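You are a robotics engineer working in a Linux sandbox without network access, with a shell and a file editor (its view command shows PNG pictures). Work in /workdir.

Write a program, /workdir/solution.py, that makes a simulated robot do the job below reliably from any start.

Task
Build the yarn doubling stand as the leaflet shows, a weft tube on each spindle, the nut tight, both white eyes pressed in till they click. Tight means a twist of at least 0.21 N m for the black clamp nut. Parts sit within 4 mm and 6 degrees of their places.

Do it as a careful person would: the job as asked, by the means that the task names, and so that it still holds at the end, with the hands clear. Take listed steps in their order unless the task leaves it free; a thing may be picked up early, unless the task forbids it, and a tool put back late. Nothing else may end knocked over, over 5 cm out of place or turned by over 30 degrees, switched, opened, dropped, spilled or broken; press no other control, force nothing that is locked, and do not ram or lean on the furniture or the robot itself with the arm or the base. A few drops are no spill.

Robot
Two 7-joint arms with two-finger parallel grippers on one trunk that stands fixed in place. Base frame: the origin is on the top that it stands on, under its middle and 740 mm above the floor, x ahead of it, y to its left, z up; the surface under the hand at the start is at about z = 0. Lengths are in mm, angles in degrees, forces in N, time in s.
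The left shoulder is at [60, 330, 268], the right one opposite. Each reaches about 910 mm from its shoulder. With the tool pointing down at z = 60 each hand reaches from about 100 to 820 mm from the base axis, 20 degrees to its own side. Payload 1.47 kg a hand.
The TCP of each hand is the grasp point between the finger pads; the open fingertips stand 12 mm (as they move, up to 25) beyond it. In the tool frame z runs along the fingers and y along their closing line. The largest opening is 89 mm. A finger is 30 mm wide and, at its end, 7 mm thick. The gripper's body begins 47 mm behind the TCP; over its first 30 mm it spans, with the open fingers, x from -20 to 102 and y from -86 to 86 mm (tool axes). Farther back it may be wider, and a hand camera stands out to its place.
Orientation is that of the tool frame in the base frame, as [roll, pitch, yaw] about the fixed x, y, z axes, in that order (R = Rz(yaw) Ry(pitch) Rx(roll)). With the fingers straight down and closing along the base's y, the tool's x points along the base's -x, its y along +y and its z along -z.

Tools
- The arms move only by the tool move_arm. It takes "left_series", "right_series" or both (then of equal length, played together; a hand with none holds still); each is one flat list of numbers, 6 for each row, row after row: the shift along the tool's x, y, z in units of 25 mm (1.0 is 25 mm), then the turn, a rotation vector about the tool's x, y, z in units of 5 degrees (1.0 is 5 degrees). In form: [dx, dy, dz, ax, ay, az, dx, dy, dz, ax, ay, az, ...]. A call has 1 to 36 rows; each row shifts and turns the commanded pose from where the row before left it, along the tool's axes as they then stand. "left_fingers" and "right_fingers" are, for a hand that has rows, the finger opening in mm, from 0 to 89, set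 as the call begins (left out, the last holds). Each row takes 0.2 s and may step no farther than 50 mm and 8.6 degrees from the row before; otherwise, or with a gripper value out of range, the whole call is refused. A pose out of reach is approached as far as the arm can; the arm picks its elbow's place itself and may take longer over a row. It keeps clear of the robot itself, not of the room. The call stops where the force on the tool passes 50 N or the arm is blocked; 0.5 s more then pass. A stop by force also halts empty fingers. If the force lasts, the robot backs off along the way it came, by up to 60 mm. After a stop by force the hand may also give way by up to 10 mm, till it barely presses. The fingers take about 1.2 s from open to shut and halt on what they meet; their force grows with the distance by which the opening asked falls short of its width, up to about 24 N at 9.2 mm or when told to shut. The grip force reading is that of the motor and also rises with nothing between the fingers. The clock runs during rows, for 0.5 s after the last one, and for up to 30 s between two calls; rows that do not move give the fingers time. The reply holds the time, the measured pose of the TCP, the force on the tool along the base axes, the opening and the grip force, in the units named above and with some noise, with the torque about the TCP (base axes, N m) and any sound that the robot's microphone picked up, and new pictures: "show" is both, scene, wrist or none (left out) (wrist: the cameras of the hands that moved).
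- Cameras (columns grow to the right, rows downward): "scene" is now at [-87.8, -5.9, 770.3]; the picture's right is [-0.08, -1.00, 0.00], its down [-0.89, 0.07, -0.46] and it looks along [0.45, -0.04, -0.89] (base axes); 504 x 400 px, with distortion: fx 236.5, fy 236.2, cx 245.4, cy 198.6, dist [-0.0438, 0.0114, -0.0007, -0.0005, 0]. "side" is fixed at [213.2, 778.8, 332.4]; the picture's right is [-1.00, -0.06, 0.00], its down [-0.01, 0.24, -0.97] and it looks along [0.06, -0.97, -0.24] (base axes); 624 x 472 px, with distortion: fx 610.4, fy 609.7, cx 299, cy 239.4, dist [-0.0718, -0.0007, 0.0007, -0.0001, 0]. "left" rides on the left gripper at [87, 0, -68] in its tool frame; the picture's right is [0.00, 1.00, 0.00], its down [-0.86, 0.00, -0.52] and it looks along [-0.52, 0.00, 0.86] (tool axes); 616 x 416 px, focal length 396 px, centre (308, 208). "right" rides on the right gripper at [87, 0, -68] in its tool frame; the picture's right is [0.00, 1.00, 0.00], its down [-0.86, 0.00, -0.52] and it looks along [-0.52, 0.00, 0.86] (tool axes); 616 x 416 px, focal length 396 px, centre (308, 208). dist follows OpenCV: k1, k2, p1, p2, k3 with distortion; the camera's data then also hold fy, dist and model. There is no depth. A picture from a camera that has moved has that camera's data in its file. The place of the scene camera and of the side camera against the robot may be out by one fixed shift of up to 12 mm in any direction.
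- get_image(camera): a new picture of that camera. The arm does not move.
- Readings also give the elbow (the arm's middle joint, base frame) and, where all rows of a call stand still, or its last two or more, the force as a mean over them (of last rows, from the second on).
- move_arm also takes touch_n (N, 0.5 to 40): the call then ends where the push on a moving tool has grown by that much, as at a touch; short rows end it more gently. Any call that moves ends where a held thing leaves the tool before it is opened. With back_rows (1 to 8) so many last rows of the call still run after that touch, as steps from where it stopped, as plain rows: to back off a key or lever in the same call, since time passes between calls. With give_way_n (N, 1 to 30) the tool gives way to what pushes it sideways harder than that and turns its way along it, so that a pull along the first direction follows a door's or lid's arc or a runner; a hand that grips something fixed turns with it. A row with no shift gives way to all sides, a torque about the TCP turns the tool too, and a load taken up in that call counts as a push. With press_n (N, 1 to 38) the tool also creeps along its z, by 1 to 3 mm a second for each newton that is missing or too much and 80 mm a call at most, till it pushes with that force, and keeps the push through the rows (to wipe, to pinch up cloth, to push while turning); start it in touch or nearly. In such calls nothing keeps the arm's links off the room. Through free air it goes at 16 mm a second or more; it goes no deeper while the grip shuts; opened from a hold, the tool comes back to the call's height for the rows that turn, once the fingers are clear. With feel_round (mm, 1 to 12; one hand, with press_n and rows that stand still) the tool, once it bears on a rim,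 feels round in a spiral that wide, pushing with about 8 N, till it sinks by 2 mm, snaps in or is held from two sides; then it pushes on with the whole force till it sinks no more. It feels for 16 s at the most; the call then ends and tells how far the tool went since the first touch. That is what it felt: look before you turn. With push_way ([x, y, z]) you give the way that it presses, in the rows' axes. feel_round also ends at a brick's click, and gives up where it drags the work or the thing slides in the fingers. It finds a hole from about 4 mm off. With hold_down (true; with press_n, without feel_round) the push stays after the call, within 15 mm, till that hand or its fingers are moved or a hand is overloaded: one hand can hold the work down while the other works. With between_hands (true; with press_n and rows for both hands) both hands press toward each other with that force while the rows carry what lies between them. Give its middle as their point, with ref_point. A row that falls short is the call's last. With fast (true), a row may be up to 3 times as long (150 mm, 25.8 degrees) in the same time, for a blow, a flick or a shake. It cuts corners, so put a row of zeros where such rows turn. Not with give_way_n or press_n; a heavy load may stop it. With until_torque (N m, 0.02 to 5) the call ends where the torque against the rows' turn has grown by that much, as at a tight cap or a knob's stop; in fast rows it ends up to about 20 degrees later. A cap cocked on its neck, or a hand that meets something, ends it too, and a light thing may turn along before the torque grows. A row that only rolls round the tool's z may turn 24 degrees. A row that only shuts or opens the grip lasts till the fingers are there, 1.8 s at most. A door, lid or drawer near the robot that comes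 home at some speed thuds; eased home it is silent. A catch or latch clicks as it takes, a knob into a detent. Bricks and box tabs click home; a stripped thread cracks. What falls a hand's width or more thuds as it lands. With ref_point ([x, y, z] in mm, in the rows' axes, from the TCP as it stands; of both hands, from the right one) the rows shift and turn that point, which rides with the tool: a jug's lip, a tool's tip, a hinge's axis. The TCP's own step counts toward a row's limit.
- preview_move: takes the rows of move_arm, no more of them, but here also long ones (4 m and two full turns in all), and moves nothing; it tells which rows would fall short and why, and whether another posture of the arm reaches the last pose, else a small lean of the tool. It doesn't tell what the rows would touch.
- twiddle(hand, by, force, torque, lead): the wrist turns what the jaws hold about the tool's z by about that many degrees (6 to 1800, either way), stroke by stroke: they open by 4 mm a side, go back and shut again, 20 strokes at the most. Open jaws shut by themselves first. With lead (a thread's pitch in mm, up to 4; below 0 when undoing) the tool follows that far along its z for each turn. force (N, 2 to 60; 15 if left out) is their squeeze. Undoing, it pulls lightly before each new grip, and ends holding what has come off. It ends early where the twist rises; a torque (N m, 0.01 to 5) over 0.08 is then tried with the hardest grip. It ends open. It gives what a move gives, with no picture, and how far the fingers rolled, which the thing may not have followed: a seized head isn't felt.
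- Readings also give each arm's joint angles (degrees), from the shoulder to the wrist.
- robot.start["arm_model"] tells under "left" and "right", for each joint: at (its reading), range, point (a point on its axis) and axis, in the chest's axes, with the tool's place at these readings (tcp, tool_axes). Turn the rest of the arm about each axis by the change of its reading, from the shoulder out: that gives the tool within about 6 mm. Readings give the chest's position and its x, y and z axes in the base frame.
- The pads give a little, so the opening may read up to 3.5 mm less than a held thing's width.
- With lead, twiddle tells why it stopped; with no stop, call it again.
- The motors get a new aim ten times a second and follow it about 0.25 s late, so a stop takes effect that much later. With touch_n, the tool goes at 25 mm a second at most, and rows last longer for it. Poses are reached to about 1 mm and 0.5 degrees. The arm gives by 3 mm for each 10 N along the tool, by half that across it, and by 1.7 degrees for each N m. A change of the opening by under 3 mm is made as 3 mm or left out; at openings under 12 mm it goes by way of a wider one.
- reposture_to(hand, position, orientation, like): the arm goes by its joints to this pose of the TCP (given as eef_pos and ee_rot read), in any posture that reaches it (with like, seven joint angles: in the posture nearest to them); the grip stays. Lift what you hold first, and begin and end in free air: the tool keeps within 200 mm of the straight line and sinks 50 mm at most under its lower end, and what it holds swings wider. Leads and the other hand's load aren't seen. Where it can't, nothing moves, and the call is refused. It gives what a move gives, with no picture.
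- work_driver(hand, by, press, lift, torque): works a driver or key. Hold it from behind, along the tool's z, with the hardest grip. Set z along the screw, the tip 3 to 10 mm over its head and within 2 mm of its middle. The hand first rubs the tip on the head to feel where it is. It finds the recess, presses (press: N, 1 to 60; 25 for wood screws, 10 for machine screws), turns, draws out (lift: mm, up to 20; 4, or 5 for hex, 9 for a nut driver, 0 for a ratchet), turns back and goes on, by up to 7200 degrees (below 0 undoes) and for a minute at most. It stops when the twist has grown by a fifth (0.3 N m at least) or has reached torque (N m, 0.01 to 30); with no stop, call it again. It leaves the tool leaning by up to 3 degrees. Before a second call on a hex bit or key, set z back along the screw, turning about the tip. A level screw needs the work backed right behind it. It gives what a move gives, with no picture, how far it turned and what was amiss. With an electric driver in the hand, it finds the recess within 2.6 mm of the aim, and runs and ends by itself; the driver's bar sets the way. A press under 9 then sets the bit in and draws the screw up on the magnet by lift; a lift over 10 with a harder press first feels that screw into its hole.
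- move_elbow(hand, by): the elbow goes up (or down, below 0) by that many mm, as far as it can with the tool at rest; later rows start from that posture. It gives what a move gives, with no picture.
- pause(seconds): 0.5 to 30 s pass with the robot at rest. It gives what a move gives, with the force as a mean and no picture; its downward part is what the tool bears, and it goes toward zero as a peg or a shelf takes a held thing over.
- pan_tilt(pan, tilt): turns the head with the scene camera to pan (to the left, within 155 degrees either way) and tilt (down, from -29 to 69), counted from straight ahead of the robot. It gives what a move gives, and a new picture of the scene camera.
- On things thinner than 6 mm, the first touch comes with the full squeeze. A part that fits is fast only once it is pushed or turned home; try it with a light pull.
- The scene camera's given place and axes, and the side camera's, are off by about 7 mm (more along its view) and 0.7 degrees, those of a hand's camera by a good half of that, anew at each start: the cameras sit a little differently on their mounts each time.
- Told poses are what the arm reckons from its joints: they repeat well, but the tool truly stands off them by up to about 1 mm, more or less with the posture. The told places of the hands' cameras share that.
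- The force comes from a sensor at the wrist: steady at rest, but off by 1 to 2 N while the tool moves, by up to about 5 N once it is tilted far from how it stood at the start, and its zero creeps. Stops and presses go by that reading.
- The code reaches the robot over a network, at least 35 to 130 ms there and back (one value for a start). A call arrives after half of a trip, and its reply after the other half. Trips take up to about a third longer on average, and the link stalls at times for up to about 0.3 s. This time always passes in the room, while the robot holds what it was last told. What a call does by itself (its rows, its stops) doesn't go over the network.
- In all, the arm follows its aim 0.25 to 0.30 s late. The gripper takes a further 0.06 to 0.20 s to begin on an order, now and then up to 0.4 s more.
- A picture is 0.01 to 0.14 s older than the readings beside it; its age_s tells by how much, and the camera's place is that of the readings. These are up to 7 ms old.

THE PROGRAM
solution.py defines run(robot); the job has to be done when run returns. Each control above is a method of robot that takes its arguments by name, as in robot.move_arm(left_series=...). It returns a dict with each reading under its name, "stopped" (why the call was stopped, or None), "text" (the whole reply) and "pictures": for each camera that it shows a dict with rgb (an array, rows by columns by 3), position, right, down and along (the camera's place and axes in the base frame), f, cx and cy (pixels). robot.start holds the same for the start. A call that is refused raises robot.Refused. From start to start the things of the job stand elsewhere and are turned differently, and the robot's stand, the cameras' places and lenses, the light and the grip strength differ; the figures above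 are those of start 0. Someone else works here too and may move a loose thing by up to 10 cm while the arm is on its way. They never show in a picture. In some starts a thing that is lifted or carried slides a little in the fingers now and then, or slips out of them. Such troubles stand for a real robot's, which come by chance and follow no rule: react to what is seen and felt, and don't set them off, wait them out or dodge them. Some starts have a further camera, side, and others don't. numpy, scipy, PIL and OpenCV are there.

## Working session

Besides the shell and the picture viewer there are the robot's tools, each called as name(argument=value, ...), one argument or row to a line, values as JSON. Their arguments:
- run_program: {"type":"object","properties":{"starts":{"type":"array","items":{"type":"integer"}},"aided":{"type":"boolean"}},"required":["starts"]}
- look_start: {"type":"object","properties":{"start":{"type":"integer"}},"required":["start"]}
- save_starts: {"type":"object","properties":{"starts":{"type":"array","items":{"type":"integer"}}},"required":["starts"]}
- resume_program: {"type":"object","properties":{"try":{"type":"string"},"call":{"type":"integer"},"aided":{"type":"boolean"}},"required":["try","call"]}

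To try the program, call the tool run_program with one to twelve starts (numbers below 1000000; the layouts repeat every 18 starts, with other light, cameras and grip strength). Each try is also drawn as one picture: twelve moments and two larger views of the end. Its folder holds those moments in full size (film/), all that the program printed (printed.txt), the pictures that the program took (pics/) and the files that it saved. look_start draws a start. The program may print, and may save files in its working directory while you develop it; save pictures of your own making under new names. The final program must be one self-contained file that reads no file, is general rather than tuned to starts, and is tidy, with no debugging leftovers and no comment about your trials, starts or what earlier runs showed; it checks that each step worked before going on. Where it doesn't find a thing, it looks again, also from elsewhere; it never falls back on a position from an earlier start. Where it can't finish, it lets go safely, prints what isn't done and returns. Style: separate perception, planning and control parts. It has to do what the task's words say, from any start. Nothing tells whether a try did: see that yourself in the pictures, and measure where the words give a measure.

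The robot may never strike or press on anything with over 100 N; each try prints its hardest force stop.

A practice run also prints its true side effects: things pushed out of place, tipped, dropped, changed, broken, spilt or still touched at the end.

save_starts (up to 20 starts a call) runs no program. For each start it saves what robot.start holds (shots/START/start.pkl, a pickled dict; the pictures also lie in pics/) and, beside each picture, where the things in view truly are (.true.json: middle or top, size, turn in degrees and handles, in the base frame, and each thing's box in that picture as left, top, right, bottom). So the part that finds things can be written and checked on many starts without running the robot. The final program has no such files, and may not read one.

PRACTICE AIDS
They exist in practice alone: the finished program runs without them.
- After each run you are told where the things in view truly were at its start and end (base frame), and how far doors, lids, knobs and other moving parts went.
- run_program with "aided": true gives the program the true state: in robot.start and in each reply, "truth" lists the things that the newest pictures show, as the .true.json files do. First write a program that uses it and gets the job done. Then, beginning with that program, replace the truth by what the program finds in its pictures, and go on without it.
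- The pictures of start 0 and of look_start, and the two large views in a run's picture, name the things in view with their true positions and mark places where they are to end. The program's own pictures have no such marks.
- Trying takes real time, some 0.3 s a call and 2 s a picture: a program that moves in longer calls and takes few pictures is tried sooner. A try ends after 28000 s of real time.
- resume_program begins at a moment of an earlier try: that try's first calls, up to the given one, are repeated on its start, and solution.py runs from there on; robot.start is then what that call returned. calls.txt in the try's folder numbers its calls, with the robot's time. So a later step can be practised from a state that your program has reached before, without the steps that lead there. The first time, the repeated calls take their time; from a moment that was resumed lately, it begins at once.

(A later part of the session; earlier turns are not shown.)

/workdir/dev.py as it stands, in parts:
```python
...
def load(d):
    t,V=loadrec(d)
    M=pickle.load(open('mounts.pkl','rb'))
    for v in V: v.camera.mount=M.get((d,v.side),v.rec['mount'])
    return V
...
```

```bash
cd /workdir && cat src/e_job.py
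```

```text
# ======================================================================================
# The job
# ======================================================================================

# The ratings from which a thing is worth a closer look, counts as seen, and does so in any colour.
GLIMPSED, SEEN, SURE = 0.35, 0.42, 0.6

# The torque (N m) for each go at the nut: first well over the least that counts as tight, then
# closer to it, so that a weak grip can confirm it too.
NUT_TORQUES = (0.32,) * 3 + (0.26,) * 6

ATTEMPTS = 5


class Surveyor:
    """Keeps the scene up to date: looks for things and measures them."""

    def __init__(self, arms):
        self.arms, self.scene = arms, arms.scene
        self.overview = []      # the last views of the whole table
        self.passed_over = []   # finds that a closer look did not bear out, or no hand can take

    def find_block(self, hand, views):
        """Finds the block, in the views or else from above, and moves the stand there."""
        block, stand = self.scene.block, self.scene.stand()
        riders = [s for part in stand for s in part.shape.at(inverse(block.pose) @ part.pose)]
        for attempt in range(4):
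            if attempt:
                views = self.arms.sweep(hand, attempt)
            found = search("block", views, self.scene.solids(block, *stand), riders)
            if found and found[0][0] > 0.3:
                self.scene.move_stand(found[0][1], doubt=2.5)
                return
        raise Setback("the block was not found")

    def sight_block(self, hand):
        self.find_block(hand, self.arms.views_of(hand, self.scene.block.neck(), (), 430, 0))

    def calibrate(self, hand):
        """Rolls the tool over the block at two heights to learn how its camera sits."""
        for _ in range(4):
            self.find_block(hand, [self.arms.view_from(hand, hand.lookout(20))])
            middle = self.scene.block.pose[:3, 3]
            stations = [self.arms.rolled_views(hand, middle + 290 * Z, (0, -115, 115)),
                        self.arms.rolled_views(hand, middle + 155 * Z, (115, -115, 0))]
            pose, worst = calibrate(hand.camera, self.scene.block.pose, stations)
            if worst > 0.6:
                self.scene.move_stand(level(pose))
                return
            hand.camera.mount = CAMERA_MOUNT
        raise Setback(f"the {hand.side} camera could not be calibrated")

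    def note(self, kind, found):
        """Adds the best of the finds to the scene, unless it lacks no thing of that kind."""
        for merit, pose in found:
            known = [t.pose for t in self.scene.things + self.passed_over if t.kind == kind]
            new = all(apart(pose, other) > 12 for other in known)
            if merit > GLIMPSED and new and self.scene.missing(kind):
                self.scene.add(Thing(kind, pose))

    def take_stock(self, views, standing=()):
        """Adds to the scene what it lacks and the views show: first in the holders and where
        things were left standing, then all over."""
        scene, self.overview = self.scene, views
        for kind in ("orange tube", "purple tube", "fittings board", "weft board"):
            if scene.missing(kind):
                self.note(kind, search(kind, views, scene.solids()))
        for kind in HOLDERS:
            poses = [spot.pose for spot in (*scene.vacancies(kind), *standing) if spot.kind == kind]
            self.note(kind, search_at(kind, poses, views, scene.solids()))
        for kind in ("bar", "nut", "eye", *SLENDER):
            if scene.missing(kind):
                self.note(kind, search(kind, views, scene.solids()))

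    def prepare(self):
        """Raises the hands, calibrates their cameras and finds everything on the table."""
        arms, views = self.arms, []
        for hand in arms.hands:
            hand.shift(80 * Z, fingers=89)
        for hand in arms.hands:
            arms.reposture(hand, hand.lookout())
        for hand in arms.hands:
            self.calibrate(hand)
            views += arms.sweep(hand)
            arms.park(hand)
        self.scene.fixtures += find_leaflet(views)
        self.take_stock(views)

    def survey(self, attempt):
        """Forgets where the loose things were, and looks for them all anew."""
        views = [view for hand in self.arms.hands for view in self.arms.sweep(hand, attempt)]
        loose = [thing for thing in self.scene.things if not thing.built]
        self.scene.forget(*loose)
        self.find_block(self.arms.hands[-1], views)
        self.take_stock(views, [thing for thing in loose if thing.stands_tall()])

    def inspect(self, part, offset):
        """Measures a loose part from near by; tells whether it is there."""
        hand, solids = self.arms.next_to(part.pose), self.scene.solids(part)
        nearest = 240 if part.kind in SLENDER and not part.stands_tall() else 170
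        views = self.arms.views_of(hand, part.neck(), solids, nearest, offset)
        if part.stands_tall():
            merit, pose = fit_widely(part.shape, part.pose, views, trust(3, 1), solids, 2)
        else:
            vacant = [place.pose for place in self.scene.vacancies(part.kind, part)]
            merit, pose = measure(part.kind, part.pose, vacant, views, solids)
        if merit > SEEN:
            part.pose = pose
        return merit > SEEN

    def locate(self, place, attempt):
        """A loose part for a place, exactly measured."""
        for again in range(4):
            if again or self.scene.missing(place.kind):
                self.survey(attempt + again)
            for part in sorted(self.scene.loose(place.kind),
                               key=lambda thing: (thing is not place.part, -thing.pose[0, 3])):
                if self.inspect(part, 15 * ((attempt + again + 1) % 3 - 1)):
                    return part
                if again:
                    self.pass_over(part)
        self.passed_over = []
        raise Setback(f"no loose {place.kind} was found")

    def pass_over(self, part):
        """Leaves a find out of the next surveys, till they find nothing better."""
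        self.scene.forget(part)
        self.passed_over.append(part)

    def check_hold(self, hand):
        """Measures how the held part sits in the fingers; gives the view."""
        view = hand.look()
        pose = track(hand.load.shape, hand.load_pose, view, self.scene.solids())
        hand.hold = inverse(view.tool) @ pose
        return view

    def sits(self, hand, place, proud=0.0):
        """Looks at a place from near by; tells whether its part is in it, or that much above."""
        part = place.part
        for offset in (0, 30):
            if offset:
                self.sight_block(hand)
            screens, neck = self.scene.solids(part), Thing(part.kind, place.pose).neck()
            views = self.arms.views_of(hand, neck, screens, 170, offset)
            fits = [fit_widely(part.shape, shifted(place.pose, up * Z), views, trust(3, 2),
                               screens, 1.5) for up in (0, 5)]
            merit, pose = max(fits, key=lambda item: item[0])
            if merit > (SEEN if looks_like(part.shape, pose, views, screens) else SURE):
                part.pose, error = pose, difference(pose, place.pose)
                self.scene.add(part)
                aside, above, tilt = norm(error[:2]), error[2], norm(error[3:5])
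                if aside < 3.5 and above < 2.5 + proud and tilt < 5 + proud:
                    return True
        return False


class Handler:
    """Takes parts, passes them from hand to hand and puts them down."""

    def __init__(self, arms, surveyor):
        self.arms, self.scene, self.surveyor = arms, arms.scene, surveyor

    def handover_for(self, giver, kind, grasp):
        return plan_handover(giver.kinematics, self.arms.other(giver).kinematics, kind, grasp)

    def grasp_to_fit(self, hand, part):
        """A grasp that gets a part to its seat, at once or through the other hand, or None."""
        plan = partial(plan_grasp, hand.kinematics, part.pose, self.arms.obstacles(hand, part))
        return plan(top_grasps(part.kind, part.pose)) or plan(
            low_grasps(part.kind, part.pose), partial(self.handover_for, hand, part.kind))

    def grasp_to_move(self, hand, part):
        """A grasp that gets a part out of a tight spot, or None."""
        plan = partial(plan_grasp, hand.kinematics, part.pose, self.arms.obstacles(hand, part))
        return plan(any_grasps(part.kind, part.pose)) or plan(pinches(part.kind, part.pose))

    def lies_handy(self, part):
        grasp = self.grasp_to_fit(self.arms.next_to(part.pose), part)
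        return grasp and (grasp.purpose == PASS
                          or well_held(part.kind, inverse(grasp.tool), grasp.width))

    def close_in(self, hand, part, grasp, screens):
        """From a little way off, looks once more, moves the fingers round the part, shuts them."""
        view = hand.look()
        prior = trust((1, 1, 0.3), 0.5, view.tool)
        merit, pose = fit_widely(part.shape, part.pose, [view], prior, screens, 3, view.tool)
        if merit < 0.3:
            raise Setback(f"the {part.kind} was no longer in its place")
        part.pose, goal = pose, pose @ grasp.tool
        way = goal[:3, 2] * ((goal[:3, 3] - hand.aim[:3, 3]) @ goal[:3, 2])
        hand.move(shifted(goal, -way))
        if not hand.feel(way, 4):
            hand.settle(goal, within=0.6)
        elif apart(hand.pose, goal) < 3:
            hand.back_off(1)
        else:
            raise Setback(f"the fingers met something beside the {part.kind}")
        hand.grip(part, grasp.width)

    def lift(self, hand, by):
        """Draws the held part clear, and lets go of it where it is caught."""
        if hand.shift(by, 4, touch_n=10):
            part = hand.release()
            self.scene.add(part)
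            raise Setback(f"the {part.kind} caught on something")

    def choose_grasp(self, part):
        """The hand that is to take a part, and its grasp; that is None where there is no room."""
        near = self.arms.next_to(part.pose)
        for hand, plan in ((near, self.grasp_to_fit), (near, self.grasp_to_move),
                           (self.arms.other(near), self.grasp_to_move)):
            self.arms.park(self.arms.other(hand))
            grasp = plan(hand, part)
            if grasp:
                return hand, grasp
        return near, None

    def slide(self, hand, part):
        """Pushes or draws a lying part into the open with shut fingers."""
        plan = plan_slide(hand.kinematics, part.kind, part.pose, self.arms.obstacles(hand, part))
        if plan is None:
            self.surveyor.pass_over(part)
            raise Setback(f"there is no room to take hold of the {part.kind}")
        tool, shift, on_top = plan
        hand.wait(fingers=0)
        self.arms.travel(hand, shifted(tool, 30 * Z))
        if hand.feel(-(35 if on_top else 30) * Z, 3) != on_top:
            raise Setback(f"the {part.kind} did not lie as it seemed to")
        hand.shift(shift, 3, **({"press_n": 4} if on_top else {"touch_n": 6}))
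        hand.shift(50 * Z, 8)
        part.pose = shifted(part.pose, shift)

    def pick(self, hand, part, grasp):
        hand.wait(fingers=grasp.opening)
        self.arms.travel(hand, stand_off(part, grasp, 18))
        self.close_in(hand, part, grasp, self.scene.solids(part))
        self.scene.forget(part)
        self.surveyor.check_hold(hand)
        self.lift(hand, 45 * (part.pose[:3, 2] if part.pose[2, 2] > 0.995 else Z))
        self.surveyor.check_hold(hand)

    def hand_over(self, giver):
        """Passes a part that is held by its lower end to the other hand, which takes its top."""
        arms, taker, part = self.arms, self.arms.other(giver), giver.load
        plan = self.handover_for(giver, part.kind, Grasp(PASS, inverse(giver.hold), giver.width))
        if plan is None:
            raise Setback(f"the {part.kind} cannot be handed over")
        meeting, grasp = plan
        arms.travel(giver, giver.lookout(220))
        arms.travel(giver, meeting)
        self.surveyor.check_hold(giver)
        part.pose = giver.load_pose
        taker.wait(fingers=grasp.opening)
        arms.travel(taker, stand_off(part, grasp, 70))
        taker.move(stand_off(part, grasp, 12), 10)
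        self.close_in(taker, part, grasp, [s.at(giver.pose) for s in finger_solids(giver.opening)])
        giver.release()
        giver.back_off(80)
        arms.park(giver)
        self.surveyor.check_hold(taker)
        arms.travel(taker, taker.lookout(220))
        return taker

    def resting_places(self, hand):
        """Poses on the bare table to which the hand can bring its load, one for each attitude."""
        part, obstacles, body = hand.load, self.arms.obstacles(hand), Body(hand.width + 13)
        for attitude in resting_attitudes(part.kind, hand.hold, part.pose):
            for pose in free_places(hand.kinematics, obstacles, part.shape, attitude):
                if bare(self.surveyor.overview, part.shape, pose):
                    spin = plan_placing(hand.kinematics, part.kind, hand.hold, body,
                                        shifted(pose, Z), 45, obstacles)
                    if spin is not None:
                        yield pose @ spin
                        break

    def put_down(self, hand):
        """Sets the held part down on the table, if possible so that it is easy to take again."""
        kind, poses = hand.load.kind, list(self.resting_places(hand))
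        if not poses:
            raise Setback(f"there is no room to put the {kind} down")
        pose = next((pose for pose in poses if self.lies_handy(Thing(kind, pose))), poses[0])
        self.arms.travel(hand, shifted(pose @ inverse(hand.hold), 45 * Z))
        hand.feel(-52 * Z, 3)
        self.scene.add(hand.release())
        hand.back_off(70)

    def fetch(self, place, attempt):
        """Gets a loose part for a place into a hand, held squarely by its top; gives that hand."""
        for hand in self.arms.hands:
            if hand.load:       # there was no room to put it down after a setback
                return hand
        for _ in range(4):
            place.part = self.surveyor.locate(place, attempt)
            hand, grasp = self.choose_grasp(place.part)
            if grasp is None:
                self.slide(hand, place.part)
                continue
            self.pick(hand, place.part, grasp)
            if grasp.purpose == PASS:
                hand = self.hand_over(hand)
            if grasp.purpose != MOVE and well_held(place.kind, hand.hold, hand.width):
                return hand
            self.put_down(hand)
        raise Setback(f"the {place.kind} could not be taken squarely")


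class Assembly:
    """The leaflet's steps."""

    # Each part, at an end of the block (1 or -1) or in its middle (0).
    STEPS = (("spindle", -1), ("spindle", 1), ("purple tube", -1), ("orange tube", 1), ("post", 0),
             ("bar", 0), ("nut", 0), ("eye", 1), ("eye", -1))

    # Where to try a seat's mouth, in units of its play, along and across the line of sight.
    TRIES = np.array([(0, 0), (1, 0), (-1, 0), (0, 1), (0, -1), (0, 0), (2, 0), (-2, 0), (1.2, 1),
                      (-1.2, -1), (1.2, -1), (-1.2, 1), (3, 0), (-3, 0)])

    def __init__(self, robot):
        self.arms = Arms(robot)
        self.scene, self.surveyor = self.arms.scene, Surveyor(self.arms)
        self.handler, self.fitted = Handler(self.arms, self.surveyor), {}

    def line_up(self, hand, place):
        """Carries the held part over its seat and measures both, or else the block under them;
        gives the part's turn there."""
        base, above, aside = place.base, place.seat.depth + 30, 36 * (hand.load.shape.half[0] > 20)
        for again in range(2):
            if again:
                self.surveyor.sight_block(hand)
            spin = plan_placing(hand.kinematics, place.kind, hand.hold, Body(hand.width + 13),
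                                place.pose, above, self.arms.obstacles(hand, base))
            if spin is None:
                raise Setback(f"the seat of the {place.kind} is out of reach")
            tool = shifted(place.pose @ spin @ inverse(hand.hold), above * Z)
            self.arms.travel(hand, tool @ frame((0, aside, 0)))
            views = [self.surveyor.check_hold(hand)]
            screens = self.scene.solids(base) + hand.load.shape.at(hand.load_pose)
            prior = trust((5, 5, 0.5), (0.02, 0.02, 2))
            merit, pose = fit_widely(base.shape, base.pose, views, prior, screens, 3)
            if merit > 0.35:
                base.pose = pose
                break
        return spin

    def enter(self, hand, place, spin):
        """Feels for the mouth of the seat; tells whether the held part went in."""
        foot, seat = -hand.load.shape.half * Z, place.seat
        for offset in seat.play * self.TRIES:
            for _ in range(3):
                point = carry(hand.hold, foot)
                tool = shifted(place.pose @ spin @ inverse(hand.hold), (seat.depth + 4) * Z)
                hand.settle(shifted(tool, turn(Z, bearing(tool[:3, 0]))[:, :2] @ offset), point)
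                self.surveyor.check_hold(hand)
                if norm(carry(hand.hold, foot) - point) < 0.6:
                    break
            hand.shift(-(seat.mouth + 7) * Z, 0.7, touch_n=5)
            inside = seat.depth - place.height_of(hand.load_pose)
            if inside > seat.mouth:
                return True
            hand.shift(max(inside + 4, 2) * Z, 2)
        return False

    def push_home(self, hand, place):
        """Slides the held part down its seat; tells whether it met the bottom."""
        for force, twist in ((7, 2), (10, -4), (12, 2), (15, 0)):
            met = hand.feel((-place.height_of(hand.load_pose) - 7) * Z, force)
            self.surveyor.check_hold(hand)
            height = place.height_of(hand.load_pose)
            if height < -5 or (met and height < place.seat.slack):
                return met
            hand.move(nudged(hand.aim, np.r_[0.15 * hand.force[:2], 2, 0, 0, twist]))
        return False

    def insert(self, hand, place):
        """Brings the held part into its seat, as far as a light push takes it."""
        for again in range(2):
            if again:
                self.surveyor.sight_block(hand)
            hand.sounds = ""
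            if self.enter(hand, place, self.line_up(hand, place)) and self.push_home(hand, place):
                self.scene.add(hand.leave() if place.kind == "nut" else hand.release())
                place.fast = place.fast or (place.kind == "eye" and hand.heard_click())
                return
            self.handler.lift(hand, (place.seat.depth + 30 - place.height_of(hand.load_pose)) * Z)
        raise Setback(f"the {place.kind} did not go into its seat")

    def tighten(self, hand, place):
        """Runs the nut down till it has stood up to the torque three times running."""
        grip, axis, stops = GRIPS["nut"], place.pose[:3, 3] * (1, 1, 0), 0
        tool = frame(carry(place.part.pose, grip.tool()[:3, 3]),
                     tool_down(hand.kinematics.heading(axis)))
        if apart(hand.pose, tool) > 3:
            hand.wait(fingers=grip.width + 14)
            self.arms.travel(hand, shifted(tool, 35 * Z))
            hand.feel(-35 * Z, 3)
        for torque in NUT_TORQUES:
            stops = stops + 1 if hand.screw(torque) else 0
            if stops == 3:
                hand.back_off(70)
                return
            if hand.opening < grip.width:
                break
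            height = max(hand.pose[2, 3], (place.pose @ grip.tool())[2, 3])
            hand.settle(frame(axis + height * Z, tool_down(bearing(hand.pose[:3, 0]))), within=0.6)
        raise Setback("the nut did not come tight")

    def click_in(self, hand, eye):
        """Presses on the eye's head with shut fingers till it clicks."""
        over = carry(eye.pose, eye.shape.half * Z) + (fingertip(0) + 14) * Z
        hand.wait(fingers=0)
        self.arms.travel(hand, frame(over, tool_down(hand.kinematics.heading(over))))
        rest, hand.sounds = hand.force[2], ""
        hand.feel(-20 * Z, 3)
        for _ in range(25):
            if hand.heard_click() or hand.force[2] - rest > 30:
                break
            hand.shift(-1.5 * Z, 0.5)
        hand.shift(45 * Z, 3)
        if not hand.heard_click():
            raise Setback("the eye did not click")

    def install(self, place, attempt):
        """Fits a part and makes it fast, going on from where an earlier attempt left off."""
        hand, proud, sits = self.arms.next_to(place.pose), place.seat.proud, self.surveyor.sits
        if not (place.part and sits(hand, place, proud)):
            hand = self.handler.fetch(place, attempt)
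            self.insert(hand, place)
            if place.kind != "nut":
                hand.back_off(70)
            if place.kind == "eye" and not place.fast and not sits(hand, place, proud):
                raise Setback("the eye is not in its hole")
        if not place.fast and place.kind == "nut":
            self.tighten(hand, place)
        elif not place.fast:
            self.click_in(hand, place.part)
        place.fast = True
        if not sits(hand, place):
            raise Setback(f"the {place.kind} does not sit in its place")

    def let_go(self):
        """Frees both hands, putting their loads back in a holder or on the table; parks them."""
        self.arms.withdraw()
        for hand in self.arms.hands:
            if hand.load and hand.load.kind in SLENDER and hand.hold[2, 2] < -0.7:
                for place in self.scene.vacancies(hand.load.kind)[:1]:
                    with suppress(Setback):
                        self.insert(hand, place)
                    self.arms.withdraw()
            if hand.load:
                with suppress(Setback):
                    self.handler.put_down(hand)
                self.arms.withdraw()

    def place_of(self, kind, end):
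        seat = SEATS[kind]
        middle = self.fitted.get((seat.base, 0), self.scene.block)
        base = self.fitted.get((seat.base, end), middle)
        place = Place(kind, seat, base, (0 if seat.base == "spindle" else end * PITCH, 0))
        place.part = self.fitted.get((kind, end))
        return place

    def step(self, kind, end):
        place, self.surveyor.passed_over = self.place_of(kind, end), []
        for attempt in range(ATTEMPTS):
            try:
                self.install(place, attempt)
                self.fitted[kind, end], place.part.built = place.part, True
                return
            except Setback as setback:
                print(f"Setback: {setback}.")
                self.let_go()
        raise Setback(f"the {kind} could not be fitted")

    def square_bar(self):
        """Pinches the bar into line with the block where the post's play has left it askew."""
        place, grip = self.place_of("bar", 0), GRIPS["bar"]
        bar, hand, hold = place.part, self.arms.next_to(place.pose), inverse(grip.tool(aside=42))
        for _ in range(3):
            if not self.surveyor.sits(hand, place):
                raise Setback("the bar was not seen in its place")
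            skew = wrap(bearing(bar.pose[:3, 0]) - bearing(self.scene.block.pose[:3, 0]), 180)
            if abs(skew) < 0.9:
                return
            square, opening = level(nudged(bar.pose, np.r_[0, 0, 0, -skew * Z])), grip.width + 14
            spin = plan_placing(hand.kinematics, "bar", hold, Body(opening), square, 45,
                                self.arms.obstacles(hand, bar))
            if spin is None:
                break
            hand.wait(fingers=opening)
            self.arms.travel(hand, shifted(square @ spin @ inverse(hold), 45 * Z))
            if not hand.feel(-45 * Z, 4):
                hand.wait(3, fingers=grip.width - 4)
                hand.wait(2, fingers=opening)
            hand.back_off(70)
        raise Setback("the bar may still be a little askew")

    def build(self):
        try:
            self.surveyor.prepare()
            for step in self.STEPS:
                self.step(*step)
            self.square_bar()
            print("The stand is built.")
        except Setback as setback:
            undone = [kind for kind, end in self.STEPS if (kind, end) not in self.fitted]
            print(f"Stopped, as {setback}. Not done: {', '.join(undone) or 'squaring the bar'}.")
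        self.let_go()


def run(robot):
    Assembly(robot).build()
```

View /workdir/runs/030_start77/film.png

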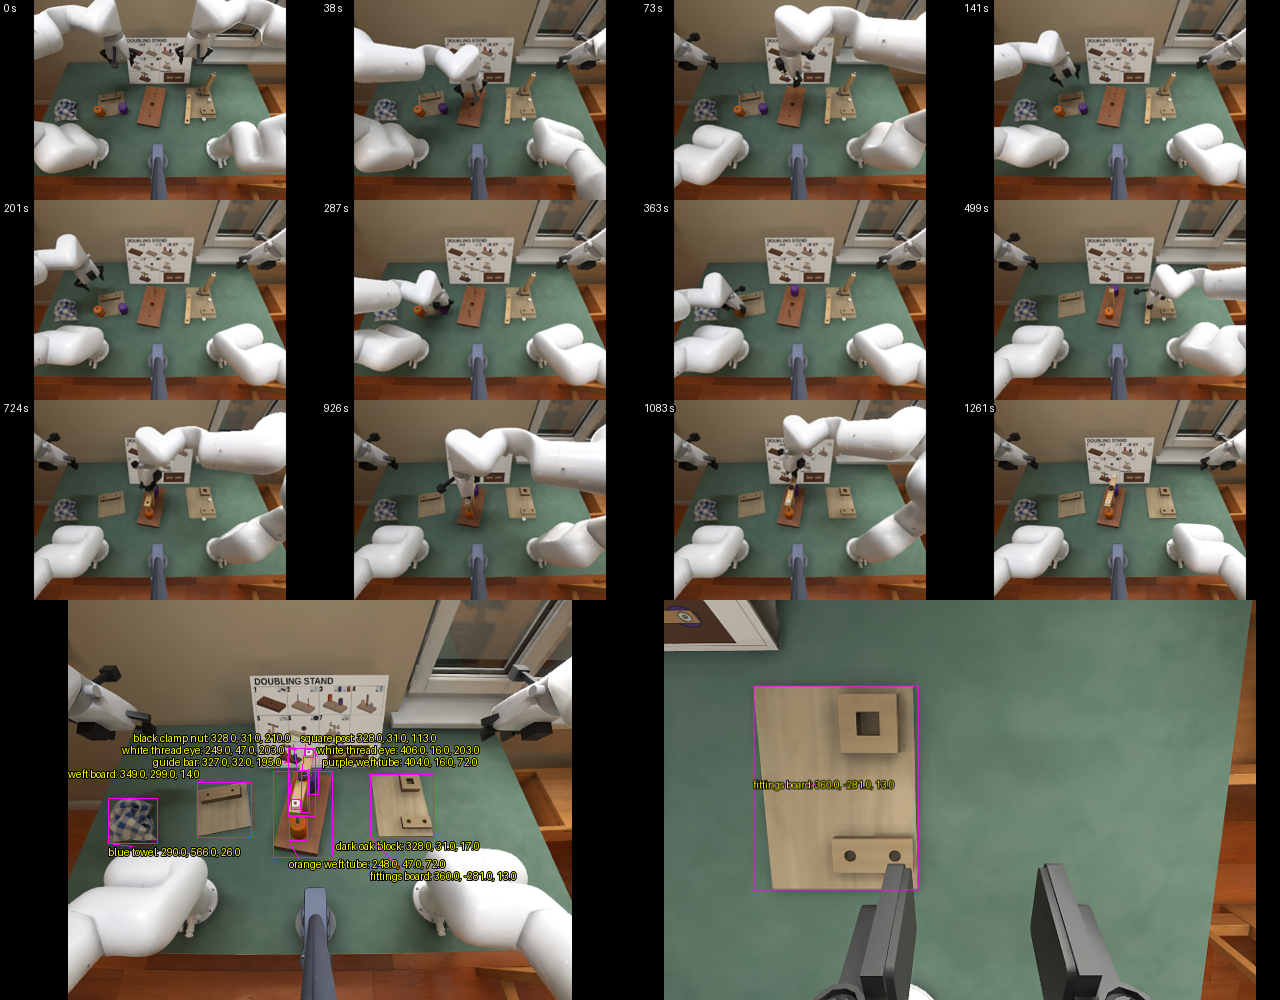

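```bash
cd /workdir && python - <<'E'
import pickle
t0,REC=pickle.load(open('runs/030_start77/rec.pkl','rb'))
for r in REC:
    print(r['call'],[(t['name'],t['centre'],t['yaw']) for t in r['truth'] or [] if 'nut' in t['name'] or 'bar' in t['name'] or 'post' in t['name']])
E
cat src/[a-e]_*.py > solution.py && python lint.py && wc solution.py && cp solution.py solution_031.py && cp -r src src_031
```

```text
4 [('square post', [328.0, 31.0, 113.0], -9.0), ('guide bar', [327.0, 32.0, 195.0], -9.0), ('black clamp nut', [328.0, 31.0, 210.0], 24.0)]
6 [('square post', [328.0, 31.0, 113.0], -9.0), ('guide bar', [327.0, 32.0, 195.0], -9.0), ('black clamp nut', [328.0, 31.0, 210.0], 24.0)]
15 [('square post', [328.0, 31.0, 113.0], -11.0), ('guide bar', [327.0, 32.0, 195.0], -11.0), ('black clamp nut', [328.0, 31.0, 210.0], 22.0)]
17 [('square post', [328.0, 31.0, 113.0], -11.0), ('guide bar', [327.0, 32.0, 195.0], -11.0), ('black clamp nut', [328.0, 31.0, 210.0], 22.0)]
unused def run
unused run
attrs set() long [] lines 2150
  2150  12585 102875 solution.py
```

```bash
cd /workdir && cat src/a_geo.py
```

```text
"""Builds the yarn doubling stand: spindles, weft tubes, post, guide bar, clamp nut, thread eyes.

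The file has five parts: geometry and shapes, perception, planning, control, and the job.
Lengths are in mm, angles in degrees, forces in N; a pose is a 4 x 4 matrix in the base frame.
"""
import itertools
from collections import namedtuple
from contextlib import suppress
from functools import cache, cached_property, partial

import cv2
import numpy as np
from scipy.optimize import least_squares
from scipy.spatial.transform import Rotation

# ======================================================================================
# Geometry and shapes
# ======================================================================================

X, Y, Z = np.eye(3)


def norm(v):
    return np.linalg.norm(v, axis=-1)


def unit(v):
    v = np.asarray(v, float)
    return v / (norm(v)[..., None] + 1e-12)


def turn(axis, angle=1.0):
    return Rotation.from_rotvec(np.asarray(axis, float) * angle, degrees=True).as_matrix()


def turn_vector(rotation):
    return Rotation.from_matrix(rotation[:3, :3]).as_rotvec(degrees=True)


def angle_between(a, b):
    return float(np.degrees(np.arccos(np.clip(unit(a) @ unit(b), -1, 1))))


def turn_onto(a, b):
    """The smallest rotation that takes direction a to direction b."""
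    axis = np.cross(a, b)
    if norm(axis) < 1e-9:
        axis = np.cross(a, X if abs(unit(a)[0]) < 0.9 else Y)
    return turn(unit(axis), angle_between(a, b))


def bearing(v):
    return float(np.degrees(np.arctan2(v[1], v[0])))


def wrap(angle, period=360):
    return (angle + period / 2) % period - period / 2


def frame(position=(0, 0, 0), rotation=np.eye(3)):
    pose = np.eye(4)
    pose[:3, :3], pose[:3, 3] = rotation[:3, :3], position
    return pose


def inverse(pose):
    return frame(-pose[:3, 3] @ pose[:3, :3], pose[:3, :3].T)


def carry(pose, points):
    return np.asarray(points, float) @ pose[:3, :3].T + pose[:3, 3]


def shifted(pose, shift):
    return frame(pose[:3, 3] + shift, pose)


def nudged(pose, step):
    """The pose shifted by step[:3] and turned about its own origin by step[3:]."""
    return frame(pose[:3, 3] + step[:3], turn(step[3:]) @ pose[:3, :3])


def apart(pose, other):
    return norm(pose[:3, 3] - other[:3, 3])


def difference(pose, origin):
    return np.r_[pose[:3, 3] - origin[:3, 3], turn_vector(pose[:3, :3] @ origin[:3, :3].T)]


class Solid:
    """A box, or a cylinder about its own z: its pose, half sizes and upright bores (x, radius)."""

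    def __init__(self, pose, half, round_=False, bores=()):
        self.pose, self.half, self.round, self.bores = pose, np.array(half, float), round_, bores

    def at(self, pose):
        return Solid(pose @ self.pose, self.half, self.round, self.bores)

    def local(self, points):
        return (points - self.pose[:3, 3]) @ self.pose[:3, :3]

    def distance(self, points):
        p = self.local(points)
        if self.round:
            q = np.stack([np.hypot(p[..., 0], p[..., 1]), abs(p[..., 2])], -1) - self.half[1:]
        else:
            q = abs(p) - self.half
        distance = norm(np.maximum(q, 0)) + np.minimum(q.max(-1), 0)
        for x, radius in self.bores:
            distance = np.maximum(distance, radius - np.hypot(p[..., 0] - x, p[..., 1]))
        return distance

    def hides(self, points, eye, grow):
        """Which of the lines from the eye to the points pass through the grown solid."""
        start = self.local(eye)
        way = self.local(points) - start + 1e-9
        half = self.half + grow
        a, b = (-half - start) / way, (half - start) / way
        enter, leave = np.minimum(a, b).max(-1), np.maximum(a, b).min(-1)
        if self.round:
            length = (way[:, :2] ** 2).sum(-1)
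            middle = -(way[:, :2] @ start[:2]) / length
            square = middle ** 2 - (start[:2] @ start[:2] - half[0] ** 2) / length
            chord = np.sqrt(np.maximum(square, 0))
            enter, leave = np.maximum(enter, middle - chord), np.minimum(leave, middle + chord)
        return np.maximum(enter, 0) < np.minimum(leave, 1)

    def skin(self, spacing):
        """Points on the surface."""
        ticks = [np.linspace(-1, 1, max(int(np.ceil(2 * h / spacing)), 1) + 1) for h in self.half]
        p = np.stack(np.meshgrid(*ticks), -1).reshape(-1, 3)
        p = p[abs(p).max(1) > 0.999]
        if self.round:
            p[:, :2] = unit(p[:, :2]) * abs(p[:, :2]).max(1, keepdims=True)
        return carry(self.pose, p * self.half)


def box(centre, size, bores=()):
    return Solid(frame(centre), np.array(size) / 2, bores=bores)


def cylinder(radius, low, high, centre=(0, 0)):
    return Solid(frame((*centre, (low + high) / 2)), (radius, radius, (high - low) / 2), True)


# Kinds of edge: a crease, one that shows only in outline, a hole's rim, one that always shows.
SHARP, SMOOTH, RIM, BRINK = range(4)


class Shape:
    """A rigid thing: solids for clearance and hiding, and the edges that a camera can see."""

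    def __init__(self, colour, solids, spacing):
        self.colour, self.solids, self.spacing = colour, solids, spacing
        self.creases = np.zeros((0, 13))    # point, tangent, two face normals, kind
        self.rings = np.zeros((0, 4))       # radius, z and normal (radial, axial) on a round face
        self.skin = np.vstack([solid.skin(max(spacing, 3)) for solid in solids])
        self.half = abs(self.skin).max(0)
        self.reach = norm(self.skin).max()
        self.lengthwise = np.eye(3)[self.half.argmax()]

    def at(self, pose):
        return [solid.at(pose) for solid in self.solids]

    def lowest(self, pose):
        return carry(pose, self.skin)[:, 2].min()

    def _add(self, points, tangent, first, second, kind):
        columns = [np.broadcast_to(c, points.shape) for c in (points, tangent, first, second)]
        self.creases = np.vstack([self.creases, np.c_[(*columns, np.full(len(points), kind))]])

    def line(self, a, b, first, second, kind=SHARP):
        a, b = np.array(a, float), np.array(b, float)
        count = max(6, int(norm(b - a) / self.spacing))
        along = (np.arange(count) + 1) / (count + 1)
        self._add(a + along[:, None] * (b - a), unit(b - a), first, second, kind)
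        return self

    def box_edges(self, solid, foot=True):
        for i, j, k in ((0, 1, 2), (1, 2, 0), (2, 0, 1)):
            for s, t in itertools.product((-1, 1), repeat=2):
                first, second, way = s * np.eye(3)[j], t * np.eye(3)[k], np.eye(3)[i] * solid.half
                middle = solid.pose[:3, 3] + (first + second) * solid.half
                if foot or (first + second)[2] > 0:
                    self.line(middle - way, middle + way, first, second, SHARP if foot else BRINK)
        return self

    def circle(self, centre, radius, first, second, kind):
        """A round edge; the normals of its two faces are given as (radial, axial)."""
        angles = np.linspace(0, 2 * np.pi, max(16, int(2 * np.pi * radius / self.spacing)), False)
        radial = np.c_[np.cos(angles), np.sin(angles), 0 * angles]
        self._add(centre + radius * radial, np.cross(Z, radial), first[0] * radial + first[1] * Z,
                  second[0] * radial + second[1] * Z, kind)
        return self

    def hole(self, centre, radius, facing=1):
        return self.circle(np.array(centre, float), radius, (0, facing), (0, facing), RIM)

    def square_hole(self, centre, side):
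        for out in (X, Y, -X, -Y):
            middle, way = np.array(centre) + out * side / 2, np.cross(Z, out) * side / 2
            self.line(middle - way, middle + way, Z, Z, RIM)
        return self

    def lathe(self, profile, ends=SHARP):
        """A turned outline, as (radius, z) from the bottom face up to the top face."""
        profile = np.array(profile, float)
        steps = np.diff(profile, axis=0)
        normals = np.vstack([(0, -1), unit(np.c_[steps[:, 1], -steps[:, 0]]), (0, 1)])
        for (radius, z), below, above in zip(profile, normals, normals[1:]):
            if below[0] * above[1] - below[1] * above[0] > 0:
                flat = max(abs(below[1]), abs(above[1])) > 0.99
                self.circle(z * Z, radius, below, above, ends if flat else SMOOTH)
        for start, step, normal in zip(profile, steps, normals[1:]):
            count = int(round(abs(step[1]) / self.spacing))
            for share in (np.arange(count) + 0.5) / max(count, 1):
                self.rings = np.vstack([self.rings, np.r_[start + share * step, normal]])
        return self

    def edges(self, eye):
        """Edges seen from an eye in the shape's frame: point, tangent, outward, outline, rim."""
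        point, tangent, first, second = (self.creases[:, i:i + 3] for i in (0, 3, 6, 9))
        kind = self.creases[:, 12]
        sight = unit(eye - point)
        a, b = (first * sight).sum(1), (second * sight).sum(1)
        outline, rim = a * b < 0, kind == RIM
        seen = outline | (np.minimum(a, b) > np.array([0.12, 1, 0.3, 0])[kind.astype(int)])
        outward = np.where(rim[:, None], np.cross(tangent, Z), unit(
            first * abs(b)[:, None] + second * abs(a)[:, None]))
        rows = [np.c_[point, tangent, outward, outline, rim][seen]]
        radius, z, across, along = self.rings.T
        cosine = (radius - along / across * (eye[2] - z)) / (np.hypot(*eye[:2]) + 1e-9)
        for sign in (-1, 1):
            angle = np.arctan2(eye[1], eye[0]) + sign * np.arccos(np.clip(cosine, -1, 1))
            c, s = np.cos(angle), np.sin(angle)
            rows.append(np.c_[radius * c, radius * s, z, -along * c, -along * s, across,
                              across * c, across * s, along, 1 + 0 * z, 0 * z][abs(cosine) < 0.97])
        rows = np.vstack(rows)
        for solid in self.solids:
            rows = rows[~solid.hides(rows[:, :3], eye, -0.4)]
        return rows[:, :3], rows[:, 3:6], rows[:, 6:9], rows[:, 9] > 0, rows[:, 10] > 0


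RODS = ("spindle", "post", "bar")
PITCH = 80          # from the post to each spindle and each eye


def make_shapes():
    block = Shape("oak", [box((0, 0, 0), (270, 130, 34))], 8)
    block.box_edges(block.solids[0], foot=False).square_hole((0, 0, 17), 22.8)
    bar = Shape("wood", [box((0, 0, 2.5), (200, 28, 11)), box((55.6, 0, 0), (88.8, 28, 16)),
                         box((-55.6, 0, 0), (88.8, 28, 16))], 6)
    bar.box_edges(box((0, 0, 0), (200, 28, 16))).hole((0, 0, 8), 3.4).hole((0, 0, -3), 3.4, -1)
    bar.creases = bar.creases[(abs(bar.creases[:, 0]) > 11.2) | (bar.creases[:, 2] > -7)]
    for side in (-1, 1):
        bar.line((11.2 * side, -14, -8), (11.2 * side, 14, -8), -Z, -side * X)
        bar.line((-11.2, 14 * side, -3), (11.2, 14 * side, -3), -Z, side * Y)
    for x in (-PITCH, PITCH):
        block.hole((x, 0, 17), 4.3)
        bar.hole((x, 0, 8), 6.3).hole((x, 0, -8), 6.3, -1)
    spindle = Shape("steel", [cylinder(4, -58.8, 58.8), cylinder(2.8, -60, 60)], 4)
    spindle.lathe([(2.8, -60), (4, -58.8), (4, 58.8), (2.8, 60)])
    post = Shape("wood", [box((0, 0, -10.5), (22, 22, 177.6)), box((0, 0, -10.5), (20, 20, 180)),
                          cylinder(3, 79.5, 100.5)], 4)
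    post.lathe([(3, 79.5), (3, 100), (2.5, 100.5)], SMOOTH)
    for out in (X, Y, -X, -Y):
        side = np.cross(Z, out)
        post.line(11 * (out + side) - 99.3 * Z, 11 * (out + side) + 78.3 * Z, out, side)
        for up, end in ((Z, 79.5 * Z), (-Z, -100.5 * Z)):
            for middle, face in ((end + 9.8 * out, up), (end + 11 * out - 1.2 * up, out)):
                post.line(middle - 10 * side, middle + 10 * side, face, unit(out + up))
    nut = Shape("black", [cylinder(13.7, -3.5, 7.5), cylinder(7.5, -7.5, -2.5)], 2)
    nut.lathe([(7.5, -7.5), (7.5, -3.5), (13.7, -3.5), (13.7, 7.5)])
    nut.hole((0, 0, 7.5), 3.1).hole((0, 0, -7.5), 3.1, -1)
    eye = Shape("white", [cylinder(10.8, 0, 8), cylinder(9.5, 7, 10), cylinder(5.7, -8.5, 1),
                          cylinder(4.3, -10, -7.5)], 1.6)
    eye.lathe([(4.3, -10), (5.7, -8.5), (5.7, 0), (10.5, 0), (11, 7.5), (9.5, 10)])
    eye.hole((0, 0, 10), 4.7).hole((0, 0, -10), 2.7, -1)
    fittings = Shape("wood", [box((0, 0, 3), (170, 230, 6)), box((40, 75, 13), (60, 60, 26)),
                              box((35, -70, 9), (90, 40, 18), ((-25, 6.6), (25, 6.6)))], 8)
    weft = Shape("wood", [box((0, 0, 3), (170, 170, 6)), box((0, 45, 14), (130, 40, 28))], 8)
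    for board in (fittings, weft):
        for solid in board.solids:
            board.box_edges(solid, foot=False)
    fittings.hole((10, -70, 18), 6.6).hole((60, -70, 18), 6.6)
    shapes = {"block": block, "spindle": spindle, "post": post, "bar": bar, "nut": nut, "eye": eye,
              "fittings board": fittings, "weft board": weft}
    for colour in ("orange", "purple"):
        tube = Shape(colour, [cylinder(24, -34, 34), cylinder(20, -37.5, 37.5)], 4)
        tube.lathe([(20, -37.5), (24.2, -34), (24.2, 34), (20, 37.5)], SMOOTH)
        shapes[colour + " tube"] = tube.hole((0, 0, 37.5), 5.8).hole((0, 0, -37.5), 5.8, -1)
    return shapes


SHAPES = make_shapes()
CAMERA_ALONG = unit((-0.517, 0, 0.856))
CAMERA_MOUNT = frame((86.5, 0, -67.7), np.c_[Y, np.cross(CAMERA_ALONG, Y), CAMERA_ALONG])


def fingertip(opening):
    """How far the fingertips stand beyond the TCP; they swing on links 55 mm long."""
    return np.sqrt(55 ** 2 - ((opening - 18) / 2) ** 2) - 30


def finger_solids(opening):
    tip, solids = fingertip(opening), []
    for side in (-1, 1):
        solids += [box((0, side * (opening / 2 + 3.5), tip - 7), (30, 7, 14)),
                   box((0, side * (opening / 2 + 6.5), tip - 31), (31, 13, 40)),
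                   box((0, side * (opening / 2 + 15), tip - 48), (26, 26, 22)),
                   box((0, side * (opening * 0.4 + 30), tip - 66), (20, 44, 32))]
    return solids


HAND_SOLIDS = [box((0, 0, -68), (58, 104, 42)), box((0, 0, -122), (76, 104, 66)),
               box((-48, 0, -100), (28, 38, 42)), box((90, 0, -83), (36, 28, 38)),
               box((56, 0, -112), (44, 12, 40)), cylinder(46, -290, -155)]
```

```bash
cd /workdir && cat src/d_control.py
```

```text
# ======================================================================================
# Control
# ======================================================================================

class Setback(Exception):
    """A step did not work out."""


class Hand:
    """One arm with its gripper and camera, and what it holds."""

    def __init__(self, robot, side):
        self.robot, self.side, self.reply = robot, side, robot.start
        self.kinematics, self.camera = Kinematics(robot.start, side), Camera()
        self.aim, self.sounds = self.pose, ""
        self.load, self.hold, self.width = None, None, None     # hold: the load's pose in the tool

    def reading(self, name):
        return np.array(self.reply[f"{self.side}_{name}"], float)

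    @property
    def pose(self):
        return reported_pose(self.reply, self.side)

    @property
    def opening(self):
        return float(self.reading("width"))

    @property
    def joints(self):
        return self.reading("joint angles")

    @property
    def force(self):
        return self.reading("ft_force")

    @property
    def stop(self):
        return self.reply["stopped"] or ""

    @property
    def load_pose(self):
        return self.pose @ self.hold

    @property
    def parked(self):
        return norm(difference(self.pose, self.lookout())) < 10

    def lookout(self, out=420, ahead=370):
        """A pose high over the table on the hand's own side, with the camera looking down."""
        return frame((ahead, out * np.sign(self.kinematics.shoulder[1]), 330), tool_down(0, 20))

    def heard_click(self):
        return "snap" in self.sounds or "click" in self.sounds

    def body(self, spare):
        return Body(self.opening, self.load and carry(self.hold, self.load.shape.skin), spare)

    def solids(self):
        return self.kinematics.links(self.joints) + [
            solid.at(self.pose) for solid in finger_solids(self.opening) + HAND_SOLIDS]

    def call(self, control, **arguments):
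        try:
            self.reply = getattr(self.robot, control)(**arguments)
        except self.robot.Refused as refusal:
            self.aim = self.pose
            raise Setback(f"the {self.side} arm refused a move ({refusal})") from None
        self.sounds += str(self.reply.get("heard", ""))
        if self.load and (self.opening < 0.5 * self.width or "left the tool" in self.stop):
            kind, self.load, self.aim = self.load.kind, None, self.pose
            self.wait(fingers=self.width + 13)
            raise Setback(f"the {kind} slipped out of the fingers")

    def follow(self, path, fingers=None, **options):
        """Moves through the poses; tells whether something stopped the hand."""
        if fingers is not None:
            options[self.side + "_fingers"] = float(np.clip(fingers, 0, 89))
        while path:
            rows, path = [], leg(self.aim, path[0]) + path[1:]
            for pose in path[:36]:
                step, self.aim = inverse(self.aim) @ pose, pose
                rows += [*(step[:3, 3] / 25), *(turn_vector(step) / 5)]
            self.call("move_arm", **options, **{self.side + "_series": [float(v) for v in rows]})
            if self.stop:
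                reached = min(path, key=lambda p: norm(difference(p, self.pose)))
                self.aim = frame(self.pose[:3, 3], reached)
                return True
            lag, path = difference(self.pose, self.aim), path[36:]
            if norm(self.force) < 3 and (norm(lag[:3]) > 2.5 or norm(lag[3:]) > 1.5):
                self.aim = self.pose
        return False

    def move(self, goal, step=30.0, **options):
        return self.follow(leg(self.aim, goal, step), **options)

    def shift(self, by, step=30.0, **options):
        return self.move(shifted(self.aim, by), step, **options)

    def back_off(self, by):
        self.move(self.aim @ frame((0, 0, -by)), 8)

    def wait(self, rows=1, **options):
        return self.follow([self.aim] * rows, **options)

    def feel(self, by, force):
        """Shifts till the tool meets a force, slowly over the last stretch."""
        near = shifted(self.aim, by - min(norm(by), 14) * unit(by))
        path = leg(self.aim, near, 3) + leg(near, shifted(self.aim, by), 1)
        return self.follow(path, touch_n=force)

    def settle(self, goal, point=(0, 0, 0), within=0.25):
        """Brings a point of the tool's frame exactly over its place, against joint friction."""
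        self.follow(leg(self.aim, goal, 5) + [goal], touch_n=8)
        for gain in (0.8, 0.6, 0.5, 0.5, 0.5):
            error = (carry(goal, point) - carry(self.pose, point)) * (1, 1, 0)
            if not within < norm(error) < 4:
                break
            self.shift(gain * error)

    def reposture(self, pose):
        """Goes to a pose by the joints, ending with the elbow up."""
        joints = self.kinematics.posture(pose)
        if joints is None:
            raise Setback(f"a pose is out of the {self.side} arm's reach")
        angles = Rotation.from_matrix(pose[:3, :3]).as_euler("xyz", degrees=True)
        self.call("reposture_to", hand=self.side, position=pose[:3, 3].tolist(),
                  orientation=angles.tolist(), like=joints.tolist())
        self.aim = self.pose if self.stop else pose

    def mend_posture(self):
        """Lifts an elbow that has drifted sideways; unfolds, high up, a wrist that has flipped."""
        if self.joints[5] < 0 and abs(self.joints[4]) > 90:
            self.shift(max(0, self.lookout()[2, 3] - self.aim[2, 3]) * Z)
            self.reposture(self.lookout())
        elif abs(self.joints[2]) > 35:
            self.call("move_elbow", hand=self.side, by=200)

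    def look(self, past_load=False):
        self.wait(2, show="wrist")
        load = self.load.shape.at(self.hold) if past_load and self.load else ()
        return View(self.reply["pictures"][self.side], self.camera, self.pose, self.opening, load)

    def grip(self, part, width):
        """Shuts the fingers on a part, which they centre and square between them."""
        self.wait(fingers=0)
        self.wait(2)
        if abs(self.opening - width) > 3.5:
            self.wait(fingers=width + 12)
            raise Setback(f"the fingers did not get hold of the {part.kind}")
        hold = inverse(self.pose) @ part.pose
        axis = hold[:3, 2]
        squared = turn_onto(axis, axis * (1, 0, 1)) if abs(axis[1]) < 0.3 else np.eye(3)
        self.load, self.width = part, self.opening
        self.hold = frame(hold[:3, 3] * (1, 0, 1), squared @ hold[:3, :3])

    def leave(self):
        """Counts the load as a thing of the scene again; gives it."""
        part, self.load = self.load, None
        part.pose = self.load_pose
        return part

    def release(self):
        part = self.leave()
        self.wait(fingers=self.width + 13)
        self.wait()
        return part

    def screw(self, torque):
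        """Turns what stands between the fingers down its thread; tells whether it met a torque."""
        self.call("twiddle", hand=self.side, by=900, lead=1.0, torque=torque, force=15)
        self.aim = self.pose
        return "rose to the torque" in self.stop


class Arms:
    """Both hands among the things of the scene: getting about and taking pictures."""

    # For each sweep over the table: how far ahead it runs, and how far out its viewpoints are.
    SWEEPS = ((370, 420, 220, 20), (360, 450, 240, 30), (310, 520, 320, 90), (450, 500, 280, 60))

    def __init__(self, robot):
        self.hands = [Hand(robot, "left"), Hand(robot, "right")]
        self.scene = Scene([hand.kinematics.shoulder for hand in self.hands])

    def other(self, hand):
        return self.hands[hand is self.hands[0]]

    def next_to(self, pose):
        return self.hands[int(pose[1, 3] < 0)]

    def obstacles(self, hand, *without):
        return self.scene.solids(*without) + self.other(hand).solids()

    def travel(self, hand, goal):
        for _ in range(3):
            paths = (route(hand.kinematics, hand.joints, hand.aim, goal, hand.body(spare),
                           self.obstacles(hand)) for spare in (12, 4, 0))
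            path = next(filter(None, paths), None)
            if path is None:
                raise Setback(f"the {hand.side} hand found no clear way")
            if hand.follow(path):
                raise Setback(f"the {hand.side} hand was stopped on its way")
            hand.mend_posture()
            if norm(difference(hand.pose, goal)) < 4:
                return
        raise Setback(f"the {hand.side} hand fell short of its goal")

    def park(self, hand):
        if not hand.parked:
            self.travel(hand, hand.lookout())

    def withdraw(self):
        """Draws both hands back and parks them, an empty one first unless it is hemmed in."""
        first, second = sorted(self.hands, key=lambda hand: bool(hand.load))
        for hand, back in ((first, 45), (second, 45), (first, 0)):
            with suppress(Setback):
                if not hand.parked:
                    hand.back_off(back)
                    self.park(hand)

    def reposture(self, hand, goal):
        try:
            hand.reposture(goal)
        except Setback:
            self.travel(hand, goal)

    def summon(self, hand):
        """Leaves the table to one hand, with its fingers open and out of the camera's way."""
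        self.park(self.other(hand))
        if not hand.load and hand.opening < 85:
            hand.wait(fingers=89)

    def view_from(self, hand, pose):
        self.travel(hand, pose)
        return hand.look(past_load=True)

    def sweep(self, hand, attempt=0):
        """Views of the hand's half of the table; each attempt has other viewpoints."""
        self.summon(hand)
        ahead, *outs = self.SWEEPS[attempt % len(self.SWEEPS)]
        return [self.view_from(hand, hand.lookout(out, ahead)) for out in outs]

    def views_of(self, hand, point, screens, nearest, offset):
        """Views of a point from two sides."""
        self.summon(hand)
        poses = plan_views(hand.kinematics, point, hand.body(12), self.obstacles(hand), screens,
                           nearest, offset)
        if not poses:
            raise Setback(f"the {hand.side} hand found no place to look from")
        return [self.view_from(hand, pose) for pose in poses]

    def rolled_views(self, hand, point, rolls):
        """Views straight down with the TCP at a point, as the tool rolls."""
        heading, views = hand.kinematics.heading(point), []
        for roll in rolls:
            go = self.reposture if views else self.travel
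            go(hand, frame(point, tool_down(heading + roll)))
            views.append(hand.look())
        return views
```

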